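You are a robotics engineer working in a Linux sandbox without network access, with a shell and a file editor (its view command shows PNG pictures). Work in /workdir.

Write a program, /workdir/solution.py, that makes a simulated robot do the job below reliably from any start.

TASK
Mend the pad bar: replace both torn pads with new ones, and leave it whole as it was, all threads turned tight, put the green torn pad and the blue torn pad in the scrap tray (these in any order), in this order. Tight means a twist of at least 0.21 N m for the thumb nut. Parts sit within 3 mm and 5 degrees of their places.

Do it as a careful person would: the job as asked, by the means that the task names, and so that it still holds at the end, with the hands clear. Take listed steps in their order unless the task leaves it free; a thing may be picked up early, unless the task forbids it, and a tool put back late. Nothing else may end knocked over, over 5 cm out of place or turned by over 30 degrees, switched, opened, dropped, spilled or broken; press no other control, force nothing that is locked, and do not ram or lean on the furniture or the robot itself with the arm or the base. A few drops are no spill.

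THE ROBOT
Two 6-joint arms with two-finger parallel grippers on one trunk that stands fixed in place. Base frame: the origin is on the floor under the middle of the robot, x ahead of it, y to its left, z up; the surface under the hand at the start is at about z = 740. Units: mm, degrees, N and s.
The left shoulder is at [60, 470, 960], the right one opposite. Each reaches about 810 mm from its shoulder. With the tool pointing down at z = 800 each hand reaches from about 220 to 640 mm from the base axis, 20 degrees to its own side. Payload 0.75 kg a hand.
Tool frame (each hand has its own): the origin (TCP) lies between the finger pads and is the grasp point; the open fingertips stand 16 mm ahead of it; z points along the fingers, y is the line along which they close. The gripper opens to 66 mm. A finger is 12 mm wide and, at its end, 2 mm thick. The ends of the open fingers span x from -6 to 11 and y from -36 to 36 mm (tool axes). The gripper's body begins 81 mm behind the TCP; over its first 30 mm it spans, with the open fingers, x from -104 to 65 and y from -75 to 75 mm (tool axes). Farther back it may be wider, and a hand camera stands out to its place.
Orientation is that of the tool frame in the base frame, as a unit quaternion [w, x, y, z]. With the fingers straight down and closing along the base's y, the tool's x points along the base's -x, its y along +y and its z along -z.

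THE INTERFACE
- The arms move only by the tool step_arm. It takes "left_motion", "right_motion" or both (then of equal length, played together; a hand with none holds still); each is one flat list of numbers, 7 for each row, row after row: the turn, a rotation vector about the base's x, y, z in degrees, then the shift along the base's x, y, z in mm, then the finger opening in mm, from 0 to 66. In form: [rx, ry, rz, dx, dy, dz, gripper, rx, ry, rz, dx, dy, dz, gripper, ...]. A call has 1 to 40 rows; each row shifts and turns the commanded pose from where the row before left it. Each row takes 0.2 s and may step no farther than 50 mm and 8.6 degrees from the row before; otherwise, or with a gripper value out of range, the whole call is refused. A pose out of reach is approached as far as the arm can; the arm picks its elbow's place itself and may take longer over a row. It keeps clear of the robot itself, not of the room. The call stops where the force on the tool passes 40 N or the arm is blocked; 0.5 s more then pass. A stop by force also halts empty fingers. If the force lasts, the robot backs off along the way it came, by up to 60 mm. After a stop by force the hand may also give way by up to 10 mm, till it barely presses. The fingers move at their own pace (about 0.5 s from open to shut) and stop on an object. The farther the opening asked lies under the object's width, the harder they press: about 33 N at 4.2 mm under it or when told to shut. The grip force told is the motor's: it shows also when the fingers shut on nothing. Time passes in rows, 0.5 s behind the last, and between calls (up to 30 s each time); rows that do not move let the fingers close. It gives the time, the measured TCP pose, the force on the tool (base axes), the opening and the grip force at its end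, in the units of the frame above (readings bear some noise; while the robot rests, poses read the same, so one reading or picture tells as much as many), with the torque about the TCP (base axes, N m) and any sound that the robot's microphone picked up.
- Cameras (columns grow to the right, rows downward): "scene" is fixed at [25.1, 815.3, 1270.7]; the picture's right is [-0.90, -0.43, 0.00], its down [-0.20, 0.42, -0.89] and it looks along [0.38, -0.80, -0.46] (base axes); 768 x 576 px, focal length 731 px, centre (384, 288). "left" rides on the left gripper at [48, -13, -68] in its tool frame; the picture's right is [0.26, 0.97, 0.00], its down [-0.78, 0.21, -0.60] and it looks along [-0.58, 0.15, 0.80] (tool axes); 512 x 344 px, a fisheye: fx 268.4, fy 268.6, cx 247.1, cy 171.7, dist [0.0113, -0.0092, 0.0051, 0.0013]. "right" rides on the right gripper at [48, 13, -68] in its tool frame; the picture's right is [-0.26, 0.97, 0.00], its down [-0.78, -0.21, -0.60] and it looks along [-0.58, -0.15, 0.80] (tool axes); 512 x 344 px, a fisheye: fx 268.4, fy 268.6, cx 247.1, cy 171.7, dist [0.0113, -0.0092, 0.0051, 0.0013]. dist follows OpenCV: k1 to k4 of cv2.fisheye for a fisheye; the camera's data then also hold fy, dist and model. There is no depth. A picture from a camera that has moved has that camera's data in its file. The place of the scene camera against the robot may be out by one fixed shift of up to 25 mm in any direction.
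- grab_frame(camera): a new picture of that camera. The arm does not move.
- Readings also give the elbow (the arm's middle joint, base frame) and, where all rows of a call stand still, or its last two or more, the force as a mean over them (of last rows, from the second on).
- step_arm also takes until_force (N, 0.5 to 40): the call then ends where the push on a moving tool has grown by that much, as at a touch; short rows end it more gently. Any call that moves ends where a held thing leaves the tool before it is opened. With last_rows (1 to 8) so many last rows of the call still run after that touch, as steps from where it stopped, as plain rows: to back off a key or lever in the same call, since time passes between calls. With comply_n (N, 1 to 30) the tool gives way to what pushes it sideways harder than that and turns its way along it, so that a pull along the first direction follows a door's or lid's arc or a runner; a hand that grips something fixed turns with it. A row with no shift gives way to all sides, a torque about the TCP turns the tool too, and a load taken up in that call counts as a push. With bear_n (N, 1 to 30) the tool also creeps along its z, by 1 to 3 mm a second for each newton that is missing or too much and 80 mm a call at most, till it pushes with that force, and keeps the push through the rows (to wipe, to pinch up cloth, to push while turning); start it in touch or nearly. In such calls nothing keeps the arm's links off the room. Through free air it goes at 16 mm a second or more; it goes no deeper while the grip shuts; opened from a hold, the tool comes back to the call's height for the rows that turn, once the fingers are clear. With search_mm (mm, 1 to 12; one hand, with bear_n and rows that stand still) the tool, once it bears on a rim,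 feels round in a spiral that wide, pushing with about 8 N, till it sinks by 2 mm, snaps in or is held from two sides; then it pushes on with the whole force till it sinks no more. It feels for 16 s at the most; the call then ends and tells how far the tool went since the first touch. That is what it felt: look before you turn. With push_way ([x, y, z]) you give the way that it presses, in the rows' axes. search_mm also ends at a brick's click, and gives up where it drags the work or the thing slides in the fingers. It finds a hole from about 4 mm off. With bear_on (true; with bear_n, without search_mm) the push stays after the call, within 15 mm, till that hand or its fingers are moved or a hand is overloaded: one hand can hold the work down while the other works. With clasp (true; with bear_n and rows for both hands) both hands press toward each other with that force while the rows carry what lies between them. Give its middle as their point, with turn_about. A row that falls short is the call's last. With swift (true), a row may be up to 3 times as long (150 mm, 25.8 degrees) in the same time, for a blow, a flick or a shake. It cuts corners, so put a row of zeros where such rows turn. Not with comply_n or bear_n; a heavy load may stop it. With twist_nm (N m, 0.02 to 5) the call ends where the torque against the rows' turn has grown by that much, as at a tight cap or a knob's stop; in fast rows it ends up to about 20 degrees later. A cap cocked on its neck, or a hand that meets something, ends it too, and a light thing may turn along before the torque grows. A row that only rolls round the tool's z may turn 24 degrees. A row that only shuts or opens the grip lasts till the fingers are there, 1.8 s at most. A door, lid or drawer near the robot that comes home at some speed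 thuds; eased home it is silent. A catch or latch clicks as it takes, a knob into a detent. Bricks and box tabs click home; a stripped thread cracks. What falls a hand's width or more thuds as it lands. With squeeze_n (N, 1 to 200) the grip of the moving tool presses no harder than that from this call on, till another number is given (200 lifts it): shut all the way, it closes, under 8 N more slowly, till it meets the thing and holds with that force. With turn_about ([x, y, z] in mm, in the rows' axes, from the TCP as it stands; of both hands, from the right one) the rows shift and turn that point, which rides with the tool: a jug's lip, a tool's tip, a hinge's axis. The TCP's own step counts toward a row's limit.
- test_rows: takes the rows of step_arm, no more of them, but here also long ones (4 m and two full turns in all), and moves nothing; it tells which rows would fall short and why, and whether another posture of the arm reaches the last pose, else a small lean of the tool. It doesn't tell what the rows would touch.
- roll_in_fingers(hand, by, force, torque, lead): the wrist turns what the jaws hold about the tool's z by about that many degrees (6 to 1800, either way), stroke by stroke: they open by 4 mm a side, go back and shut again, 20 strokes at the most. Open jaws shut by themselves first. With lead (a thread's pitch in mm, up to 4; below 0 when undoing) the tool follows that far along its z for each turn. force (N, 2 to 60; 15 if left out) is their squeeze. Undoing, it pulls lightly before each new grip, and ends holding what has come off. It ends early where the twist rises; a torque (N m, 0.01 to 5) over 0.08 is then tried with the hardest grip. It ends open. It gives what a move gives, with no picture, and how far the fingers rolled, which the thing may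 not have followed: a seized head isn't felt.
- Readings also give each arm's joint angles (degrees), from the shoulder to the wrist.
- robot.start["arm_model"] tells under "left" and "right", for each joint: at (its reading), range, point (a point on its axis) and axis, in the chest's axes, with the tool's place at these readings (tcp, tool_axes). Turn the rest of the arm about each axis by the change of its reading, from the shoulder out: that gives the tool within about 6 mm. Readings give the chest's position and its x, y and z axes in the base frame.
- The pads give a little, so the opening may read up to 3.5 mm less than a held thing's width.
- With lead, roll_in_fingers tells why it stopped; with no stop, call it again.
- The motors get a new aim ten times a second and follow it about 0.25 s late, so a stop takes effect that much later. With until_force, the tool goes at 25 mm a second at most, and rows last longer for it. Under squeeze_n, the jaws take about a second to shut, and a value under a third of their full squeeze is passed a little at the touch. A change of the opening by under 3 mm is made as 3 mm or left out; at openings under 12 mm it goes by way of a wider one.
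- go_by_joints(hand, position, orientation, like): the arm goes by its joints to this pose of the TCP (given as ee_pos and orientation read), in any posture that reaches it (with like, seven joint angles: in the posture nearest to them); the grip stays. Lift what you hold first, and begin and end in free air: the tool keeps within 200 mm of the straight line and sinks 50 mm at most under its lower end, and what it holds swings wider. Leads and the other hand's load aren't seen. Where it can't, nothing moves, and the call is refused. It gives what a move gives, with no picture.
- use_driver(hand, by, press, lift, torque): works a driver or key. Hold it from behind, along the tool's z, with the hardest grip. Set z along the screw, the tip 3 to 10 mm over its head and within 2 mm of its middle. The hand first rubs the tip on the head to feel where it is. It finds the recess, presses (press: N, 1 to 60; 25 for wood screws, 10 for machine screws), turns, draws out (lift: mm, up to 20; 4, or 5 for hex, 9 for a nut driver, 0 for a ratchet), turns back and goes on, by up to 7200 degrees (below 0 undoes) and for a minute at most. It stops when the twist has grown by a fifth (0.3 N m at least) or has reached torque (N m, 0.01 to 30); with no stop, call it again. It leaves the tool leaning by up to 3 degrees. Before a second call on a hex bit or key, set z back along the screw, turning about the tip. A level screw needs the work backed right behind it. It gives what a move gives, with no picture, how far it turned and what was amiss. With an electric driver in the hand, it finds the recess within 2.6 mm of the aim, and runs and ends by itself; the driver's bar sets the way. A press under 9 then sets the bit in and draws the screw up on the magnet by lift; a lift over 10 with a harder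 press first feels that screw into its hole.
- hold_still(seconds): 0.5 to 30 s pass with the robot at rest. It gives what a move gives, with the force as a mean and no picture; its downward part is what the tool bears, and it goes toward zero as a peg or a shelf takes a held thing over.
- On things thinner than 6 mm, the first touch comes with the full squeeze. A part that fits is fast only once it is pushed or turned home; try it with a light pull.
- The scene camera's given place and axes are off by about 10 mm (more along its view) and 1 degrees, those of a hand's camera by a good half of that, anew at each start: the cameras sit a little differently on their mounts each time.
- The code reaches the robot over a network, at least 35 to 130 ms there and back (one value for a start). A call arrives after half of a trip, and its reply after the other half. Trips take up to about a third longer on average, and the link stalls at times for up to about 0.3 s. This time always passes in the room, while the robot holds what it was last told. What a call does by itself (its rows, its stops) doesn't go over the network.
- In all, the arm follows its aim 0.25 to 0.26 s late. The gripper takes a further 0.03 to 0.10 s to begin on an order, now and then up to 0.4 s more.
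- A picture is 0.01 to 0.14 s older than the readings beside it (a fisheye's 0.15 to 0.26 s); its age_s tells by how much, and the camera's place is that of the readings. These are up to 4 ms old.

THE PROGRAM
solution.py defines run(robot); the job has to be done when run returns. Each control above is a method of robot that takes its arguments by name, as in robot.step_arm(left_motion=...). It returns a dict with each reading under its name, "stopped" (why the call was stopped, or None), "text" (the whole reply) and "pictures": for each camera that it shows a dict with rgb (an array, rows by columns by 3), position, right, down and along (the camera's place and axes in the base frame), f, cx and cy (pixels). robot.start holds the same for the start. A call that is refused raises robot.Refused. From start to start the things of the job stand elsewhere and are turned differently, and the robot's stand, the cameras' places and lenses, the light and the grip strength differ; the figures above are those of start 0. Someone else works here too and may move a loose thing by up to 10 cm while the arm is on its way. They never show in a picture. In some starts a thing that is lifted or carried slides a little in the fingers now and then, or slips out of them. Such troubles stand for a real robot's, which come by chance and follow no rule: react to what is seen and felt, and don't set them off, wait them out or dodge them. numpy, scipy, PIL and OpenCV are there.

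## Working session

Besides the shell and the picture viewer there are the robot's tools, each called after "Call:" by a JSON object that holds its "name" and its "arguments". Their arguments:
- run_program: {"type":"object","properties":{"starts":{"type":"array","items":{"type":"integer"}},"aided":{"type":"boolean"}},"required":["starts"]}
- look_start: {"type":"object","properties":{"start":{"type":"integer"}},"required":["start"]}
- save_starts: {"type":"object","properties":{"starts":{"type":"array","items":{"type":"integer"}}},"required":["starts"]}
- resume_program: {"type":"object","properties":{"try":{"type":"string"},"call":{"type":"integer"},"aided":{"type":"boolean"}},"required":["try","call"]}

Start 0 reads:
t: 0.0
left_ee_pos: [326.2, 260.7, 1034.6]
left_orientation: [-0.007, 0.001, 1.0, 0.005]
left_force: [-0.2, 0.0, 0.5]
left_moment: [0.01, -0.03, 0.02]
left_width: 66.0
left_finger_force: 0.0
left_joint angles: [38.1, -3.0, 0.0, 98.5, 0.0, 85.6, 38.0]
left_elbow: [93.9, 443.0, 1263.0]
right_ee_pos: [283.9, -49.0, 1054.0]
right_orientation: [-0.006, -0.004, 1.0, -0.01]
right_force: [-0.2, 0.3, 0.3]
right_moment: [0.0, -0.02, -0.06]
right_width: 66.0
right_finger_force: 0.0
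right_joint angles: [61.9, 26.1, 0.0, 54.2, 0.2, 101.0, 61.4]
right_elbow: [147.1, -305.8, 1203.0]
chest position: [-0.1, 0.1, 960.0]
chest axes: [[1.0, 0.0, 0.0], [0.0, 1.0, 0.0], [0.0, 0.0, 1.0]]
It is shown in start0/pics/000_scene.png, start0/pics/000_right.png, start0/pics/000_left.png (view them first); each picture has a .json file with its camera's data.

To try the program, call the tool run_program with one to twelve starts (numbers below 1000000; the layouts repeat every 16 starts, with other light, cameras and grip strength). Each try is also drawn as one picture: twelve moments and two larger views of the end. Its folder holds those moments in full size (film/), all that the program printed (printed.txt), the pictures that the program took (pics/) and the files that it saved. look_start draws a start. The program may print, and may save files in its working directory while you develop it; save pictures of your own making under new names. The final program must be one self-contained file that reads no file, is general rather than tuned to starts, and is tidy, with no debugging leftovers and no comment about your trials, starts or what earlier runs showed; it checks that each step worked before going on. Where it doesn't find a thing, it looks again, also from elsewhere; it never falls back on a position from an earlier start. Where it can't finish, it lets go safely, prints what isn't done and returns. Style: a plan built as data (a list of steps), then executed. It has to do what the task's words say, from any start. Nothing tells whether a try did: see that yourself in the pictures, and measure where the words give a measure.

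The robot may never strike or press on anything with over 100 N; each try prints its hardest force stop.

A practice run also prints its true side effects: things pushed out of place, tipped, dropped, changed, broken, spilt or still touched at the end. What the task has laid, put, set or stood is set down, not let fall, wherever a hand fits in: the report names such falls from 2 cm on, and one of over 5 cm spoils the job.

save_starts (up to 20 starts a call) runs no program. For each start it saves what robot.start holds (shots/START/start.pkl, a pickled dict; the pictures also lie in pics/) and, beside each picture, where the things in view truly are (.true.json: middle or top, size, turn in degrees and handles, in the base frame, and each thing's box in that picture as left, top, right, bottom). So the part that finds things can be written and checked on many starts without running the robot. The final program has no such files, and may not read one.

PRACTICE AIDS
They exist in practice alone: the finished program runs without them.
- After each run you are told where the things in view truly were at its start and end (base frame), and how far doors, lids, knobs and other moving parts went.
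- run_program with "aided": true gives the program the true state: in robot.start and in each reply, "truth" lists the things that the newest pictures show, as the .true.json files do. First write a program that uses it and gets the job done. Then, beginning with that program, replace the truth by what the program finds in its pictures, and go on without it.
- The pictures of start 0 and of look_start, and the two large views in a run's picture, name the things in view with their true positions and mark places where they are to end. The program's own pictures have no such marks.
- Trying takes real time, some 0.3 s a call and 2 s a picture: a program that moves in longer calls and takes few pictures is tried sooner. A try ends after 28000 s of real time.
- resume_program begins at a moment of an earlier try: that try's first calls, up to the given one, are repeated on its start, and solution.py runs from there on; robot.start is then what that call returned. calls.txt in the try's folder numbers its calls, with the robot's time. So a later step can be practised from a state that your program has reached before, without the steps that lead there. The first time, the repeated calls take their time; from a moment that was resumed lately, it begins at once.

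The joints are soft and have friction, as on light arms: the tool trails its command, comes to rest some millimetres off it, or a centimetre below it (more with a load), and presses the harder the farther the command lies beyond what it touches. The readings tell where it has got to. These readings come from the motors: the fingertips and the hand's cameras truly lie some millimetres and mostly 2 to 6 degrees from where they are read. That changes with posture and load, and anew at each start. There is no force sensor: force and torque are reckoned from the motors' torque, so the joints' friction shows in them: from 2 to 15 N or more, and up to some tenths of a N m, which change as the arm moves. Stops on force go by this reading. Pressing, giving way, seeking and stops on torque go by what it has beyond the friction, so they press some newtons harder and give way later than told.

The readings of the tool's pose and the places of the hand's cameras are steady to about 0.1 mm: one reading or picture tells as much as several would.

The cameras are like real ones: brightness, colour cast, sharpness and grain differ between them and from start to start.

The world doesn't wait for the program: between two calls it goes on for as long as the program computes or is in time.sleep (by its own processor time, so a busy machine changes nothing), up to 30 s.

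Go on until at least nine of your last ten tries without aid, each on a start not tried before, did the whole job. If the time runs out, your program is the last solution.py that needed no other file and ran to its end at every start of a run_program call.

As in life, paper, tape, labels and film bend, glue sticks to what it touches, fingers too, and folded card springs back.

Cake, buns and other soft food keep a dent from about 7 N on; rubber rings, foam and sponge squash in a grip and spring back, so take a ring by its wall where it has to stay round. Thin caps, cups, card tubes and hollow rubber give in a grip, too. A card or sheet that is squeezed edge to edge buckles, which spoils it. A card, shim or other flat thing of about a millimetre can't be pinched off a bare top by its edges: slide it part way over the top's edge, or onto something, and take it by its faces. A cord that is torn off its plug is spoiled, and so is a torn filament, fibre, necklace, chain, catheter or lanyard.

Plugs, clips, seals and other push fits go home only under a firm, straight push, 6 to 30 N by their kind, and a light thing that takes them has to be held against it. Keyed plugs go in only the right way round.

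```bash
cd /workdir; ls -laR . | head -50; cat start0/pics/*.json; nproc; free -g; python3 -c "import cv2, scipy, numpy; print(cv2.__version__, scipy.__version__, numpy.__version__)"; pip list 2>/dev/null
```

```text
.:
total 16
drwxr-xr-x  4 agent agent 4096 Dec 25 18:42 .
drwxr-xr-x 22 root  root  4096 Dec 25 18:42 ..
drwxr-xr-x  2 agent agent 4096 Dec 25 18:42 pics
drwxr-xr-x  3 agent agent 4096 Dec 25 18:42 start0

./pics:
total 8
drwxr-xr-x 2 agent agent 4096 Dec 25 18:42 .
drwxr-xr-x 4 agent agent 4096 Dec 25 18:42 ..

./start0:
total 12
drwxr-xr-x 3 agent agent 4096 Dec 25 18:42 .
drwxr-xr-x 4 agent agent 4096 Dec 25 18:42 ..
drwxr-xr-x 2 agent agent 4096 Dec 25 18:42 pics

./start0/pics:
total 1072
drwxr-xr-x 2 agent agent   4096 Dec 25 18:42 .
drwxr-xr-x 3 agent agent   4096 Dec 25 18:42 ..
-rw-r--r-- 1 agent agent    271 Jan  1  1970 000_left.json
-rw-r--r-- 1 agent agent 274388 Jan  1  1970 000_left.png
-rw-r--r-- 1 agent agent    274 Jan  1  1970 000_right.json
-rw-r--r-- 1 agent agent 207964 Jan  1  1970 000_right.png
-rw-r--r-- 1 agent agent    195 Jan  1  1970 000_scene.json
-rw-r--r-- 1 agent agent 591104 Jan  1  1970 000_scene.png
{"position": [280.0, 248.8, 1102.1], "right": [-0.2544, 0.967, 0.0148], "down": [0.7846, 0.1973, 0.5878], "along": [0.5655, 0.1612, -0.8088], "f": 268.4, "cx": 247.1, "cy": 171.7, "fy": 268.6, "dist": [0.0113, -0.0092, 0.0051, 0.0013], "model": "fisheye", "age_s": 0.224}{"position": [237.5, -35.7, 1122.5], "right": [0.2484, 0.9684, -0.0214], "down": [0.7847, -0.1883, 0.5906], "along": [0.5679, -0.1635, -0.8067], "f": 268.4, "cx": 247.1, "cy": 171.7, "fy": 268.6, "dist": [0.0113, -0.0092, 0.0051, 0.0013], "model": "fisheye", "age_s": 0.188}{"position": [25.1, 815.3, 1270.7], "right": [-0.901, -0.4338, 0.0], "down": [-0.2008, 0.4171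, -0.8864], "along": [0.3845, -0.7987, -0.4629], "f": 731.1, "cx": 384.0, "cy": 288.0, "age_s": 0.124}2
               total        used        free      shared  buff/cache   available
Mem:               3           0           3           0           0           3
Swap:              0           0           0
4.12.0 1.16.1 2.3.5
```

View /workdir/start0/pics/000_scene.png

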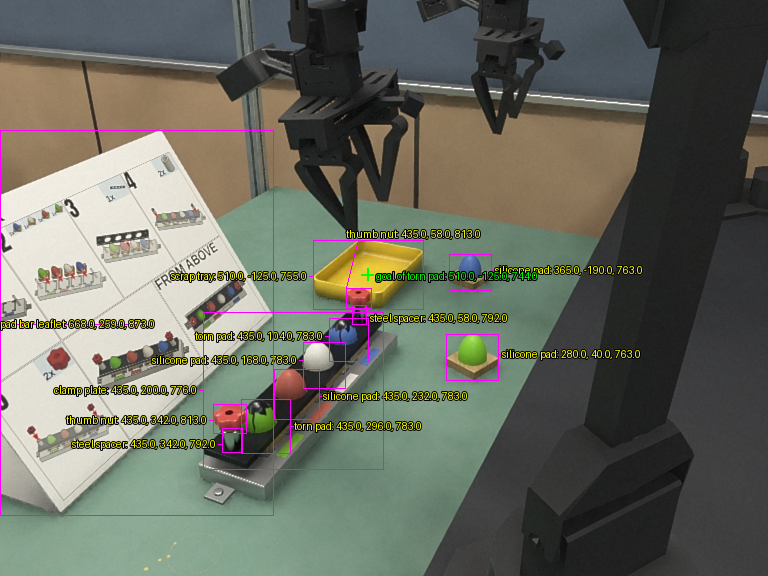

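View /workdir/start0/pics/000_right.png

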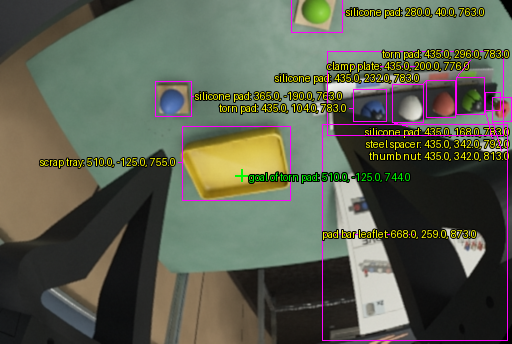

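View /workdir/start0/pics/000_left.png

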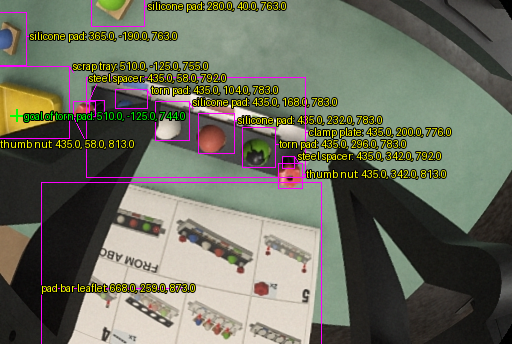

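Call:
{"name": "save_starts", "arguments": {"starts": [0,1,2,3,4,5,6,7,8,9,10,11,12,13,14,15]}}

```text
shots/0: start.pkl, pics/000_scene.true.json, pics/000_right.true.json, pics/000_left.true.json
shots/1: start.pkl, pics/000_scene.true.json, pics/000_right.true.json, pics/000_left.true.json
shots/2: start.pkl, pics/000_scene.true.json, pics/000_right.true.json, pics/000_left.true.json
shots/3: start.pkl, pics/000_scene.true.json, pics/000_right.true.json, pics/000_left.true.json
shots/4: start.pkl, pics/000_scene.true.json, pics/000_right.true.json, pics/000_left.true.json
shots/5: start.pkl, pics/000_scene.true.json, pics/000_right.true.json, pics/000_left.true.json
shots/6: start.pkl, pics/000_scene.true.json, pics/000_right.true.json, pics/000_left.true.json
shots/7: start.pkl, pics/000_scene.true.json, pics/000_right.true.json, pics/000_left.true.json
shots/8: start.pkl, pics/000_scene.true.json, pics/000_right.true.json, pics/000_left.true.json
shots/9: start.pkl, pics/000_scene.true.json, pics/000_right.true.json, pics/000_left.true.json
shots/10: start.pkl, pics/000_scene.true.json, pics/000_right.true.json, pics/000_left.true.json
shots/11: start.pkl, pics/000_scene.true.json, pics/000_right.true.json, pics/000_left.true.json
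shots/12: start.pkl, pics/000_scene.true.json, pics/000_right.true.json, pics/000_left.true.json
shots/13: start.pkl, pics/000_scene.true.json, pics/000_right.true.json, pics/000_left.true.json
shots/14: start.pkl, pics/000_scene.true.json, pics/000_right.true.json, pics/000_left.true.json
shots/15: start.pkl, pics/000_scene.true.json, pics/000_right.true.json, pics/000_left.true.json
```

```bash
cd /workdir; ls -R shots/0; cat shots/0/pics/000_scene.true.json; echo; python3 -c "
import pickle
s=pickle.load(open('shots/0/start.pkl','rb'))
for k,v in s.items():
    if k=='pictures':
        for c,p in v.items(): print(c,{a:(b if a!='rgb' else b.shape) for a,b in p.items()})
    else: print(k,':',v)
"
```

```text
shots/0:
pics
start.pkl

shots/0/pics:
000_left.json
000_left.png
000_left.true.json
000_right.json
000_right.png
000_right.true.json
000_scene.json
000_scene.png
000_scene.true.json
{"time_s": 0.0, "things": [{"name": "silicone pad", "centre": [280.0, 40.0, 763.0], "size": [48.0, 48.0, 46.0], "yaw": 159.0, "tilt": 0, "foot_top_z": [740.0, 786.0], "box": [446, 334, 498, 380]}, {"name": "silicone pad", "centre": [435.0, 232.0, 783.0], "size": [48.0, 48.0, 46.0], "yaw": -90.0, "tilt": 0, "foot_top_z": [760.0, 806.0], "box": [274, 369, 319, 419]}, {"name": "silicone pad", "centre": [435.0, 168.0, 783.0], "size": [48.0, 48.0, 46.0], "yaw": -90.0, "tilt": 0, "foot_top_z": [760.0, 806.0], "box": [303, 342, 345, 388]}, {"name": "silicone pad", "centre": [365.0, -190.0, 763.0], "size": [48.0, 48.0, 46.0], "yaw": 163.0, "tilt": 0, "foot_top_z": [740.0, 786.0], "box": [449, 254, 491, 290]}, {"name": "clamp plate", "centre": [435.0, 200.0, 776.0], "size": [316.0, 54.0, 8.0], "yaw": -90.0, "tilt": 0, "foot_top_z": [772.0, 780.0], "box": [203, 312, 383, 469]}, {"name": "steel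 spacer", "centre": [435.0, 342.0, 792.0], "size": [18.0, 17.0, 24.0], "yaw": -90.0, "tilt": 0, "foot_top_z": [780.0, 804.0], "box": [222, 428, 242, 452]}, {"name": "steel spacer", "centre": [435.0, 58.0, 792.0], "size": [18.0, 17.0, 24.0], "yaw": -90.0, "tilt": 0, "foot_top_z": [780.0, 804.0], "box": [352, 305, 366, 324]}, {"name": "thumb nut", "centre": [435.0, 342.0, 813.0], "size": [31.0, 31.0, 19.0], "yaw": -90.0, "tilt": 0, "foot_top_z": [804.0, 823.0], "box": [213, 404, 246, 433]}, {"name": "thumb nut", "centre": [435.0, 58.0, 813.0], "size": [31.0, 31.0, 19.0], "yaw": -90.0, "tilt": 0, "foot_top_z": [804.0, 823.0], "box": [346, 288, 371, 308]}, {"name": "torn pad", "centre": [435.0, 296.0, 783.0], "size": [48.0, 48.0, 46.0], "yaw": -90.0, "tilt": 0, "foot_top_z": [760.0, 806.0], "box": [241, 399, 290, 453]}, {"name": "torn pad", "centre": [435.0, 104.0, 783.0], "size": [48.0, 48.0, 46.0], "yaw": -90.0, "tilt": 0, "foot_top_z": [760.0, 806.0], "box": [329, 318, 368, 361]}, {"name": "scrap tray", "top": [510.0, -125.0, 744.0], "size": [164.0, 114.0], "yaw": -90.0}, {"name": "scrap tray", "centre": [510.0, -125.0, 755.0], "size": [170.0, 120.0, 30.0], "yaw": -90.0, "tilt": 0, "foot_top_z": [740.0, 770.0], "box": [313, 240, 423, 309]}, {"name": "pad bar leaflet", "centre": [668.0, 259.0, 873.0], "size": [420.0, 193.0, 265.0], "yaw": -86.0, "tilt": 0, "foot_top_z": [740.0, 1005.0], "box": [0, 130, 273, 515]}]}
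stopped : None
text : t: 0.0
left_ee_pos: [326.2, 260.7, 1034.6]
left_orientation: [-0.007, 0.001, 1.0, 0.005]
left_force: [-0.2, 0.0, 0.5]
left_moment: [0.01, -0.03, 0.02]
left_width: 66.0
left_finger_force: 0.0
left_joint angles: [38.1, -3.0, 0.0, 98.5, 0.0, 85.6, 38.0]
left_elbow: [93.9, 443.0, 1263.0]
right_ee_pos: [283.9, -49.0, 1054.0]
right_orientation: [-0.006, -0.004, 1.0, -0.01]
right_force: [-0.2, 0.3, 0.3]
right_moment: [0.0, -0.02, -0.06]
right_width: 66.0
right_finger_force: 0.0
right_joint angles: [61.9, 26.1, 0.0, 54.2, 0.2, 101.0, 61.4]
right_elbow: [147.1, -305.8, 1203.0]
chest position: [-0.1, 0.1, 960.0]
chest axes: [[1.0, 0.0, 0.0], [0.0, 1.0, 0.0], [0.0, 0.0, 1.0]]
t : 0.0
left_ee_pos : [326.2, 260.7, 1034.6]
left_orientation : [-0.007, 0.001, 1.0, 0.005]
left_force : [-0.2, 0.0, 0.5]
left_moment : [0.01, -0.03, 0.02]
left_width : 66.0
left_finger_force : 0.0
left_joint angles : [38.1, -3.0, 0.0, 98.5, 0.0, 85.6, 38.0]
left_elbow : [93.9, 443.0, 1263.0]
right_ee_pos : [283.9, -49.0, 1054.0]
right_orientation : [-0.006, -0.004, 1.0, -0.01]
right_force : [-0.2, 0.3, 0.3]
right_moment : [0.0, -0.02, -0.06]
right_width : 66.0
right_finger_force : 0.0
right_joint angles : [61.9, 26.1, 0.0, 54.2, 0.2, 101.0, 61.4]
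right_elbow : [147.1, -305.8, 1203.0]
chest position : [-0.1, 0.1, 960.0]
chest axes : [[1.0, 0.0, 0.0], [0.0, 1.0, 0.0], [0.0, 0.0, 1.0]]
scene {'position': array([  25.1,  815.3, 1270.7]), 'right': array([-0.901 , -0.4338,  0.    ]), 'down': array([-0.2008,  0.4171, -0.8864]), 'along': array([ 0.3845, -0.7987, -0.4629]), 'f': 731.1, 'cx': 384.0, 'cy': 288.0, 'age_s': 0.124, 'rgb': (576, 768, 3)}
right {'position': array([ 237.5,  -35.7, 1122.5]), 'right': array([ 0.2484,  0.9684, -0.0214]), 'down': array([ 0.7847, -0.1883,  0.5906]), 'along': array([ 0.5679, -0.1635, -0.8067]), 'f': 268.4, 'cx': 247.1, 'cy': 171.7, 'fy': 268.6, 'dist': array([ 0.0113, -0.0092,  0.0051,  0.0013]), 'model': 'fisheye', 'age_s': 0.188, 'rgb': (344, 512, 3)}
left {'position': array([ 280. ,  248.8, 1102.1]), 'right': array([-0.2544,  0.967 ,  0.0148]), 'down': array([0.7846, 0.1973, 0.5878]), 'along': array([ 0.5655,  0.1612, -0.8088]), 'f': 268.4, 'cx': 247.1, 'cy': 171.7, 'fy': 268.6, 'dist': array([ 0.0113, -0.0092,  0.0051,  0.0013]), 'model': 'fisheye', 'age_s': 0.224, 'rgb': (344, 512, 3)}
arm_model : {'left': {'at': [38.14, -3.04, 0.0, 98.5, 0.04, 85.61, 38.02], 'range': [[-175.0, 175.0], [-104.0, 70.0], [0.0, 0.0], [2.0, 178.0], [-175.0, 175.0], [-105.0, 126.0], [-175.0, 175.0]], 'point': [[60.0, 470.0, -48.0], [60.0, 470.0, 0.0], [60.0, 470.0, 0.0], [94.2, 443.1, 302.7], [250.8, 320.2, 283.7], [329.1, 258.7, 274.2], [327.5, 259.8, 169.5]], 'axis': [[0.0, 0.0, -1.0], [0.6176, 0.7865, 0.0], [0.0, 0.0, 0.0], [0.6176, 0.7865, 0.0], [-0.7829, 0.6148, 0.095], [0.6175, 0.7865, -0.0007], [0.0151, -0.011, 0.9998]], 'slides': [False, False, False, False, False, False, False], 'tcp': [326.2, 260.9, 74.5], 'tool_axes': [[-0.9999, 0.0012, 0.0143], [0.0014, 0.9999, 0.0109], [-0.0143, 0.011, -0.9998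]]}, 'right': {'at': [61.94, 26.09, 0.0, 54.21, 0.16, 101.02, 61.44], 'range': [[-175.0, 175.0], [-104.0, 70.0], [0.0, 0.0], [2.0, 178.0], [-175.0, 175.0], [-105.0, 126.0], [-175.0, 175.0]], 'point': [[60.0, -470.0, -48.1], [60.0, -470.0, 0.0], [60.0, -470.0, 0.0], [147.2, -306.4, 243.2], [240.0, -132.4, 276.9], [286.3, -45.4, 293.8], [284.9, -47.4, 189.1]], 'axis': [[0.0, 0.0, 1.0], [-0.8825, 0.4704, 0.0], [0.0, 0.0, 0.0], [-0.8825, 0.4704, 0.0], [0.4637, 0.8698, 0.1685], [-0.8827, 0.47, 0.0028], [-0.0132, -0.019, -0.9997]], 'slides': [False, False, False, False, False, False, False], 'tcp': [283.8, -49.2, 94.1], 'tool_axes': [[-0.9999, -0.0083, 0.0126], [-0.0086, 0.9998, -0.0189], [-0.0124, -0.019, -0.9997]]}}
```

```bash
cd /workdir; python3 -c "
import json,pickle
for i in range(16):
    s=pickle.load(open(f'shots/{i}/start.pkl','rb'))
    print('---',i, s['left_ee_pos'], s['right_ee_pos'], s['chest position'], s['scene']['position'], s['scene']['along'].round(2), s['scene']['f'], s['left']['f'])
    seen={}
    for c in ['scene','left','right']:
        for t in json.load(open(f'shots/{i}/pics/000_{c}.true.json'))['things']:
            if 'centre' in t: seen.setdefault((t['name'],tuple(t['centre']),t['yaw'],tuple(t['size'])),[]).append(c[0])
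    for k,v in sorted(seen.items()): print('   ',k,''.join(v))
"
python3 -c "
import cv2,numpy as np
ims=[cv2.imread(f'/workdir/shots/{i}/pics/000_scene.png') for i in range(16)]
for k in range(4):
    cv2.imwrite(f'/tmp/sc{k}.png',np.vstack([np.hstack(ims[4*k:4*k+2]),np.hstack(ims[4*k+2:4*k+4])]))
"
```

```text
Traceback (most recent call last):
  File "<string>", line 5, in <module>
    print('---',i, s['left_ee_pos'], s['right_ee_pos'], s['chest position'], s['scene']['position'], s['scene']['along'].round(2), s['scene']['f'], s['left']['f'])
                                                                             ~^^^^^^^^^
KeyError: 'scene'
```

View /tmp/sc0.png

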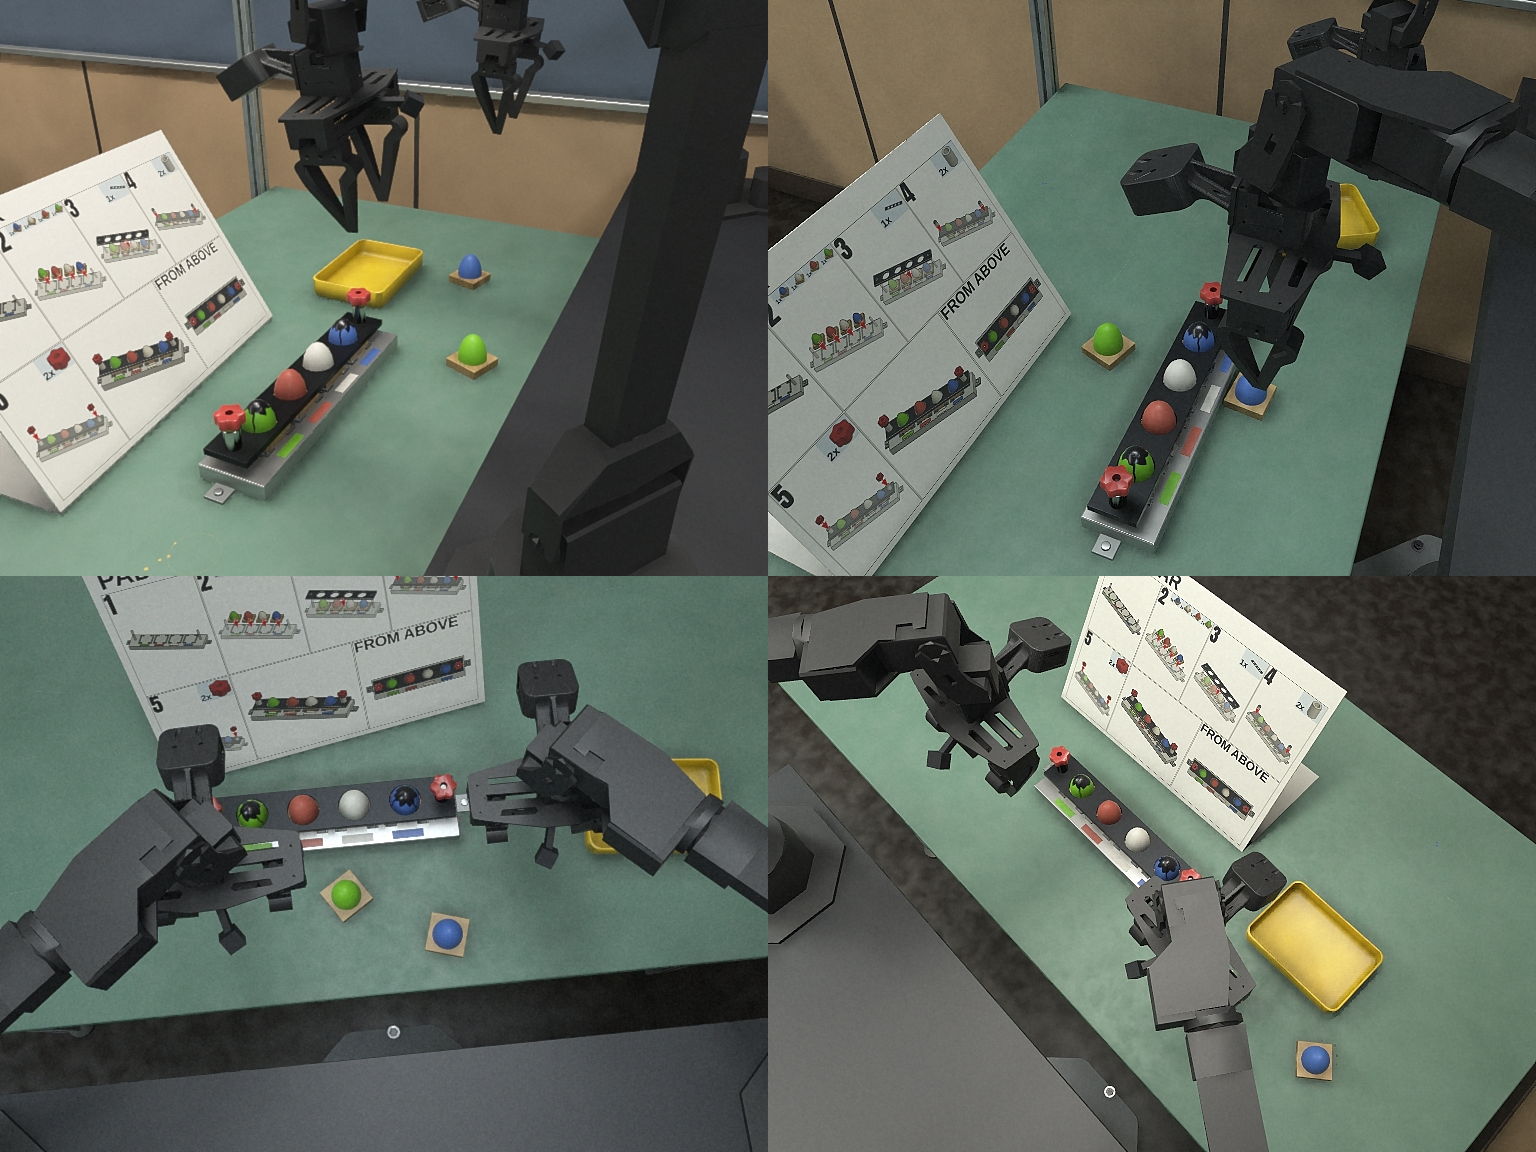

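```bash
cd /workdir; python3 -c "
import json,pickle
for i in range(16):
    s=pickle.load(open(f'shots/{i}/start.pkl','rb')); P=s['pictures']
    print('---',i, s['left_ee_pos'], s['right_ee_pos'], s['chest position'], P['scene']['position'], P['scene']['along'].round(2), P['scene']['f'], P['left']['f'])
    seen={}
    for c in ['scene','left','right']:
        for t in json.load(open(f'shots/{i}/pics/000_{c}.true.json'))['things']:
            if 'centre' in t: seen.setdefault((t['name'],tuple(t['centre']),t['yaw']),[]).append(c[0])
    print('   ', '; '.join(f'{k[0]} {[int(x) for x in k[1]]} {k[2]:.0f} '+''.join(v) for k,v in sorted(seen.items()) if k[0] not in ('steel spacer',) and not (k[0]=='silicone pad' and k[1][2]>770)))
"

```

```text
--- 0 [326.2, 260.7, 1034.6] [283.9, -49.0, 1054.0] [-0.1, 0.1, 960.0] [  25.1  815.3 1270.7] [ 0.38 -0.8  -0.46] 731.1 268.4
    clamp plate [435, 200, 776] -90 slr; pad bar leaflet [668, 259, 873] -86 slr; scrap tray [510, -125, 755] -90 slr; silicone pad [280, 40, 763] 159 slr; silicone pad [365, -190, 763] 163 slr; thumb nut [435, 58, 813] -90 slr; thumb nut [435, 342, 813] -90 slr; torn pad [435, 104, 783] -90 slr; torn pad [435, 296, 783] -90 slr
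--- 1 [358.7, 326.1, 1055.1] [344.3, -71.1, 978.9] [0.1, 0.1, 959.9] [ 290.3  722.9 1488.1] [ 0.27 -0.66 -0.7 ] 791.3 268.4
    clamp plate [485, 200, 776] -90 slr; scrap tray [422, -204, 755] -149 slr; silicone pad [407, 136, 763] 85 slr; silicone pad [594, 130, 763] 72 slr; thumb nut [485, 58, 813] -90 slr; thumb nut [485, 342, 813] -90 slr; torn pad [485, 104, 783] -90 slr; torn pad [485, 296, 783] -90 slr
--- 2 [329.4, 129.4, 1035.6] [383.2, -163.6, 979.8] [-0.0, 0.0, 959.9] [ 185.2  -19.8 1731. ] [ 0.22 -0.02 -0.98] 791.3 268.4
    clamp plate [485, 50, 776] -90 slr; pad bar leaflet [678, 56, 873] -80 slr; scrap tray [452, -359, 755] -96 slr; silicone pad [315, -82, 763] -107 slr; silicone pad [377, 39, 763] -57 slr; thumb nut [485, -92, 813] -90 slr; thumb nut [485, 192, 813] -90 slr; torn pad [485, -46, 783] -90 slr; torn pad [485, 146, 783] -90 slr
--- 3 [343.6, 238.6, 1082.8] [348.2, -47.4, 978.4] [-0.0, -0.1, 960.0] [ 188.5 -145.4 1703. ] [ 0.27  0.28 -0.92] 666.4 268.4
    clamp plate [485, 200, 776] -90 slr; pad bar leaflet [690, 265, 873] -88 slr; scrap tray [560, -125, 755] -90 slr; silicone pad [418, -76, 763] -32 slr; silicone pad [440, -233, 763] 130 slr; thumb nut [485, 58, 813] -90 slr; thumb nut [485, 342, 813] -90 slr; torn pad [485, 104, 783] -90 slr; torn pad [485, 296, 783] -90 slr
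--- 4 [336.6, 108.4, 980.3] [314.1, -162.4, 1073.3] [0.0, -0.1, 960.0] [-280.   260.3 1403.8] [ 0.79 -0.3  -0.53] 791.3 268.4
    clamp plate [435, 50, 776] -90 slr; pad bar leaflet [650, 185, 873] -73 slr; scrap tray [418, -342, 755] 105 slr; silicone pad [329, -63, 763] 80 slr; silicone pad [555, -112, 763] -47 slr; thumb nut [435, -92, 813] -90 slr; thumb nut [435, 192, 813] -90 slr; torn pad [435, -46, 783] -90 slr; torn pad [435, 146, 783] -90 slr
--- 5 [356.2, 219.0, 1058.5] [343.0, -76.9, 979.1] [0.1, 0.1, 960.0] [  72.5 1104.6 1166.8] [ 0.29 -0.93 -0.24] 791.3 268.4
    clamp plate [435, 100, 776] -90 slr; pad bar leaflet [606, 173, 873] -92 slr; scrap tray [510, -225, 755] -90 slr; silicone pad [310, -348, 763] -50 slr; silicone pad [339, 185, 763] -72 slr; thumb nut [435, -42, 813] -90 slr; thumb nut [435, 242, 813] -90 slr; torn pad [435, 4, 783] -90 slr; torn pad [435, 196, 783] -90 slr
--- 6 [369.4, 194.1, 1005.5] [341.7, -87.0, 1020.6] [0.0, -0.2, 960.1] [-220.1  455.4 1459.2] [ 0.57 -0.51 -0.64] 791.3 268.4
    clamp plate [335, 150, 776] -90 slr; pad bar leaflet [597, 158, 873] -88 slr; scrap tray [326, -260, 755] -157 slr; silicone pad [230, -100, 763] 135 slr; silicone pad [439, 152, 763] -63 slr; thumb nut [335, 8, 813] -90 slr; thumb nut [335, 292, 813] -90 slr; torn pad [335, 54, 783] -90 slr; torn pad [335, 246, 783] -90 slr
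--- 7 [299.5, 190.2, 1083.5] [281.1, -63.6, 1056.8] [-0.1, 0.2, 960.0] [  87.9  744.2 1345.7] [ 0.35 -0.73 -0.59] 791.3 268.4
    clamp plate [385, 150, 776] -90 slr; pad bar leaflet [595, 259, 873] -87 slr; scrap tray [460, -175, 755] -90 slr; silicone pad [303, 79, 763] -158 slr; silicone pad [329, -267, 763] 145 slr; thumb nut [385, 8, 813] -90 slr; thumb nut [385, 292, 813] -90 slr; torn pad [385, 54, 783] -90 slr; torn pad [385, 246, 783] -90 slr
--- 8 [341.8, 241.3, 1078.3] [286.9, -17.4, 1032.8] [0.1, -0.0, 960.0] [ 208.7  670.6 1516.2] [ 0.36 -0.6  -0.71] 791.3 268.4
    clamp plate [535, 200, 776] -90 slr; silicone pad [401, 183, 763] 43 slr; silicone pad [476, -139, 763] 162 slr; thumb nut [535, 58, 813] -90 slr; thumb nut [535, 342, 813] -90 slr; torn pad [535, 104, 783] -90 slr; torn pad [535, 296, 783] -90 slr
--- 9 [383.6, 164.9, 979.6] [417.9, -280.2, 1022.9] [-0.1, 0.1, 960.1] [ -95.1 -524.9 1483.8] [ 0.47  0.61 -0.64] 791.3 268.4
    clamp plate [385, 50, 776] -90 slr; pad bar leaflet [663, 50, 873] -91 slr; scrap tray [460, -275, 755] -90 slr; silicone pad [284, -153, 763] -48 slr; silicone pad [512, -85, 763] -109 slr; thumb nut [385, -92, 813] -90 slr; thumb nut [385, 192, 813] -90 slr; torn pad [385, -46, 783] -90 slr; torn pad [385, 146, 783] -90 slr
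--- 10 [323.4, 143.4, 1057.4] [280.1, -69.9, 1049.3] [-0.1, -0.0, 960.1] [ 104.3  991.6 1486.6] [ 0.38 -0.78 -0.51] 791.3 268.4
    clamp plate [535, 150, 776] -90 slr; silicone pad [448, -95, 763] 129 slr; silicone pad [470, -235, 763] -51 slr; thumb nut [535, 8, 813] -90 slr; thumb nut [535, 292, 813] -90 slr; torn pad [535, 54, 783] -90 slr; torn pad [535, 246, 783] -90 slr
--- 11 [359.1, 214.2, 1044.6] [267.7, -110.1, 1072.7] [-0.1, 0.0, 960.2] [-190.1 -530.4 1377.4] [ 0.54  0.59 -0.6 ] 784.1 268.4
    clamp plate [385, 100, 776] -90 slr; pad bar leaflet [541, 173, 873] -90 slr; scrap tray [460, -225, 755] -90 slr; silicone pad [256, -304, 763] -79 slr; silicone pad [297, -62, 763] 155 slr; thumb nut [385, -42, 813] -90 slr; thumb nut [385, 242, 813] -90 slr; torn pad [385, 4, 783] -90 slr; torn pad [385, 196, 783] -90 slr
--- 12 [389.7, 381.3, 1061.8] [285.7, -35.1, 1061.5] [0.0, 0.2, 960.1] [ 264.9 -389.6 1597.3] [ 0.03  0.56 -0.83] 617.2 268.4
    clamp plate [385, 200, 776] -90 slr; pad bar leaflet [654, 307, 873] -74 slr; scrap tray [460, -125, 755] -90 slr; silicone pad [255, 72, 763] -86 slr; silicone pad [354, -103, 763] -65 slr; thumb nut [385, 58, 813] -90 slr; thumb nut [385, 342, 813] -90 slr; torn pad [385, 104, 783] -90 slr; torn pad [385, 296, 783] -90 slr
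--- 13 [313.8, 164.8, 1050.0] [274.0, -91.7, 1063.4] [0.2, 0.1, 959.9] [ 151.4 -478.7 1576.5] [ 0.32  0.5  -0.81] 620.3 268.4
    clamp plate [485, 100, 776] -90 slr; scrap tray [445, -329, 755] 136 slr; silicone pad [367, 29, 763] 52 slr; silicone pad [591, -150, 763] 9 slr; thumb nut [485, -42, 813] -90 slr; thumb nut [485, 242, 813] -90 slr; torn pad [485, 4, 783] -90 slr; torn pad [485, 196, 783] -90 slr
--- 14 [357.7, 215.1, 1015.9] [272.2, -97.0, 1062.0] [0.1, -0.1, 960.0] [ 143.5 -532.7 1559.6] [ 0.22  0.61 -0.76] 691.8 268.4
    clamp plate [435, 100, 776] -90 slr; pad bar leaflet [684, 183, 873] -79 slr; scrap tray [510, -225, 755] -90 slr; silicone pad [280, 6, 763] 115 slr; silicone pad [367, -260, 763] -136 slr; thumb nut [435, -42, 813] -90 slr; thumb nut [435, 242, 813] -90 slr; torn pad [435, 4, 783] -90 slr; torn pad [435, 196, 783] -90 slr
--- 15 [326.1, 135.9, 1002.7] [376.7, -178.0, 980.9] [0.1, -0.1, 960.0] [ -96.3 -107.1 2060.6] [ 0.29  0.08 -0.95] 791.3 268.4
    clamp plate [385, 100, 776] -90 slr; pad bar leaflet [602, 115, 873] -81 slr; scrap tray [460, -225, 755] -90 slr; silicone pad [253, -99, 763] -2 slr; silicone pad [298, 130, 763] -94 slr; thumb nut [385, -42, 813] -90 slr; thumb nut [385, 242, 813] -90 slr; torn pad [385, 4, 783] -90 slr; torn pad [385, 196, 783] -90 slr
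```

View /tmp/sc1.png

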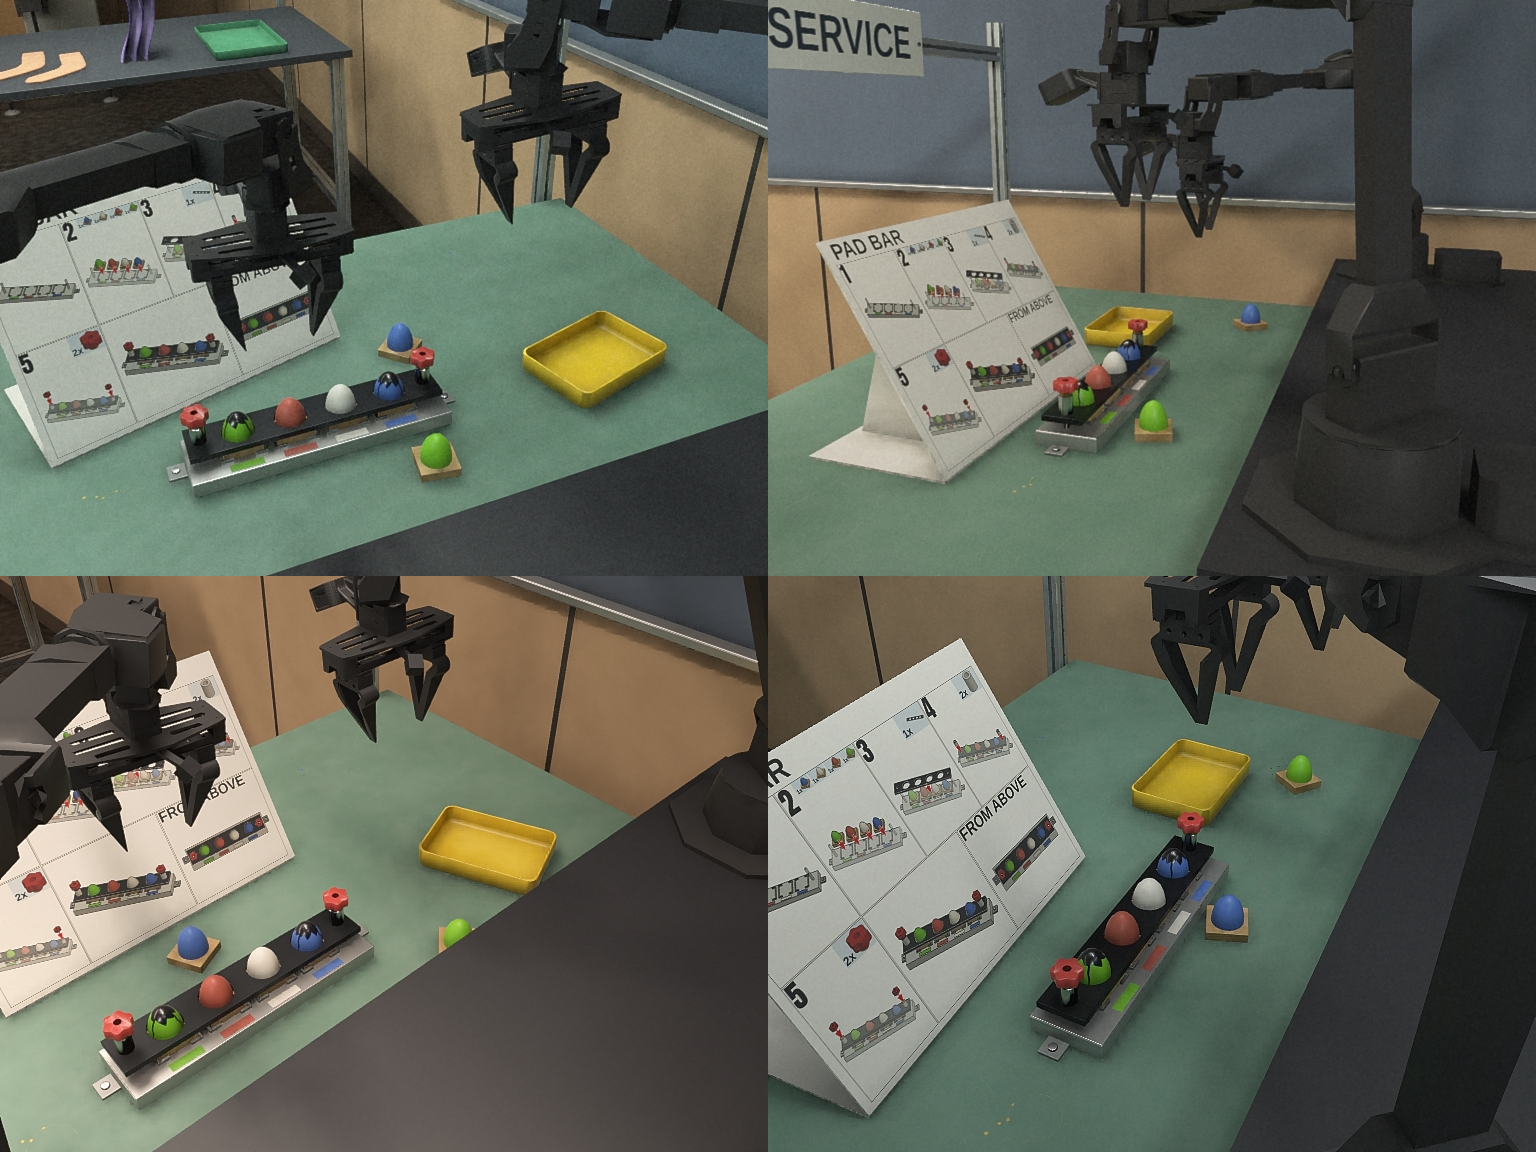

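```bash
cd /workdir; python3 -c "
import cv2,numpy as np
rows=[]
for i in range(0,8):
    rows.append(np.hstack([cv2.imread(f'/workdir/shots/{i}/pics/000_{c}.png') for c in ['left','right']]))
cv2.imwrite('/tmp/h0.png',np.hstack([np.vstack(rows[:4]),np.vstack(rows[4:])]))
a=cv2.imread('shots/7/pics/000_scene.png')[220:500,240:540]
b=cv2.imread('shots/6/pics/000_scene.png')[290:570,80:380]
cv2.imwrite('/tmp/z.png',cv2.resize(np.hstack([a,b]),None,fx=3,fy=3,interpolation=cv2.INTER_CUBIC))
"

```

```text
(no output)
```

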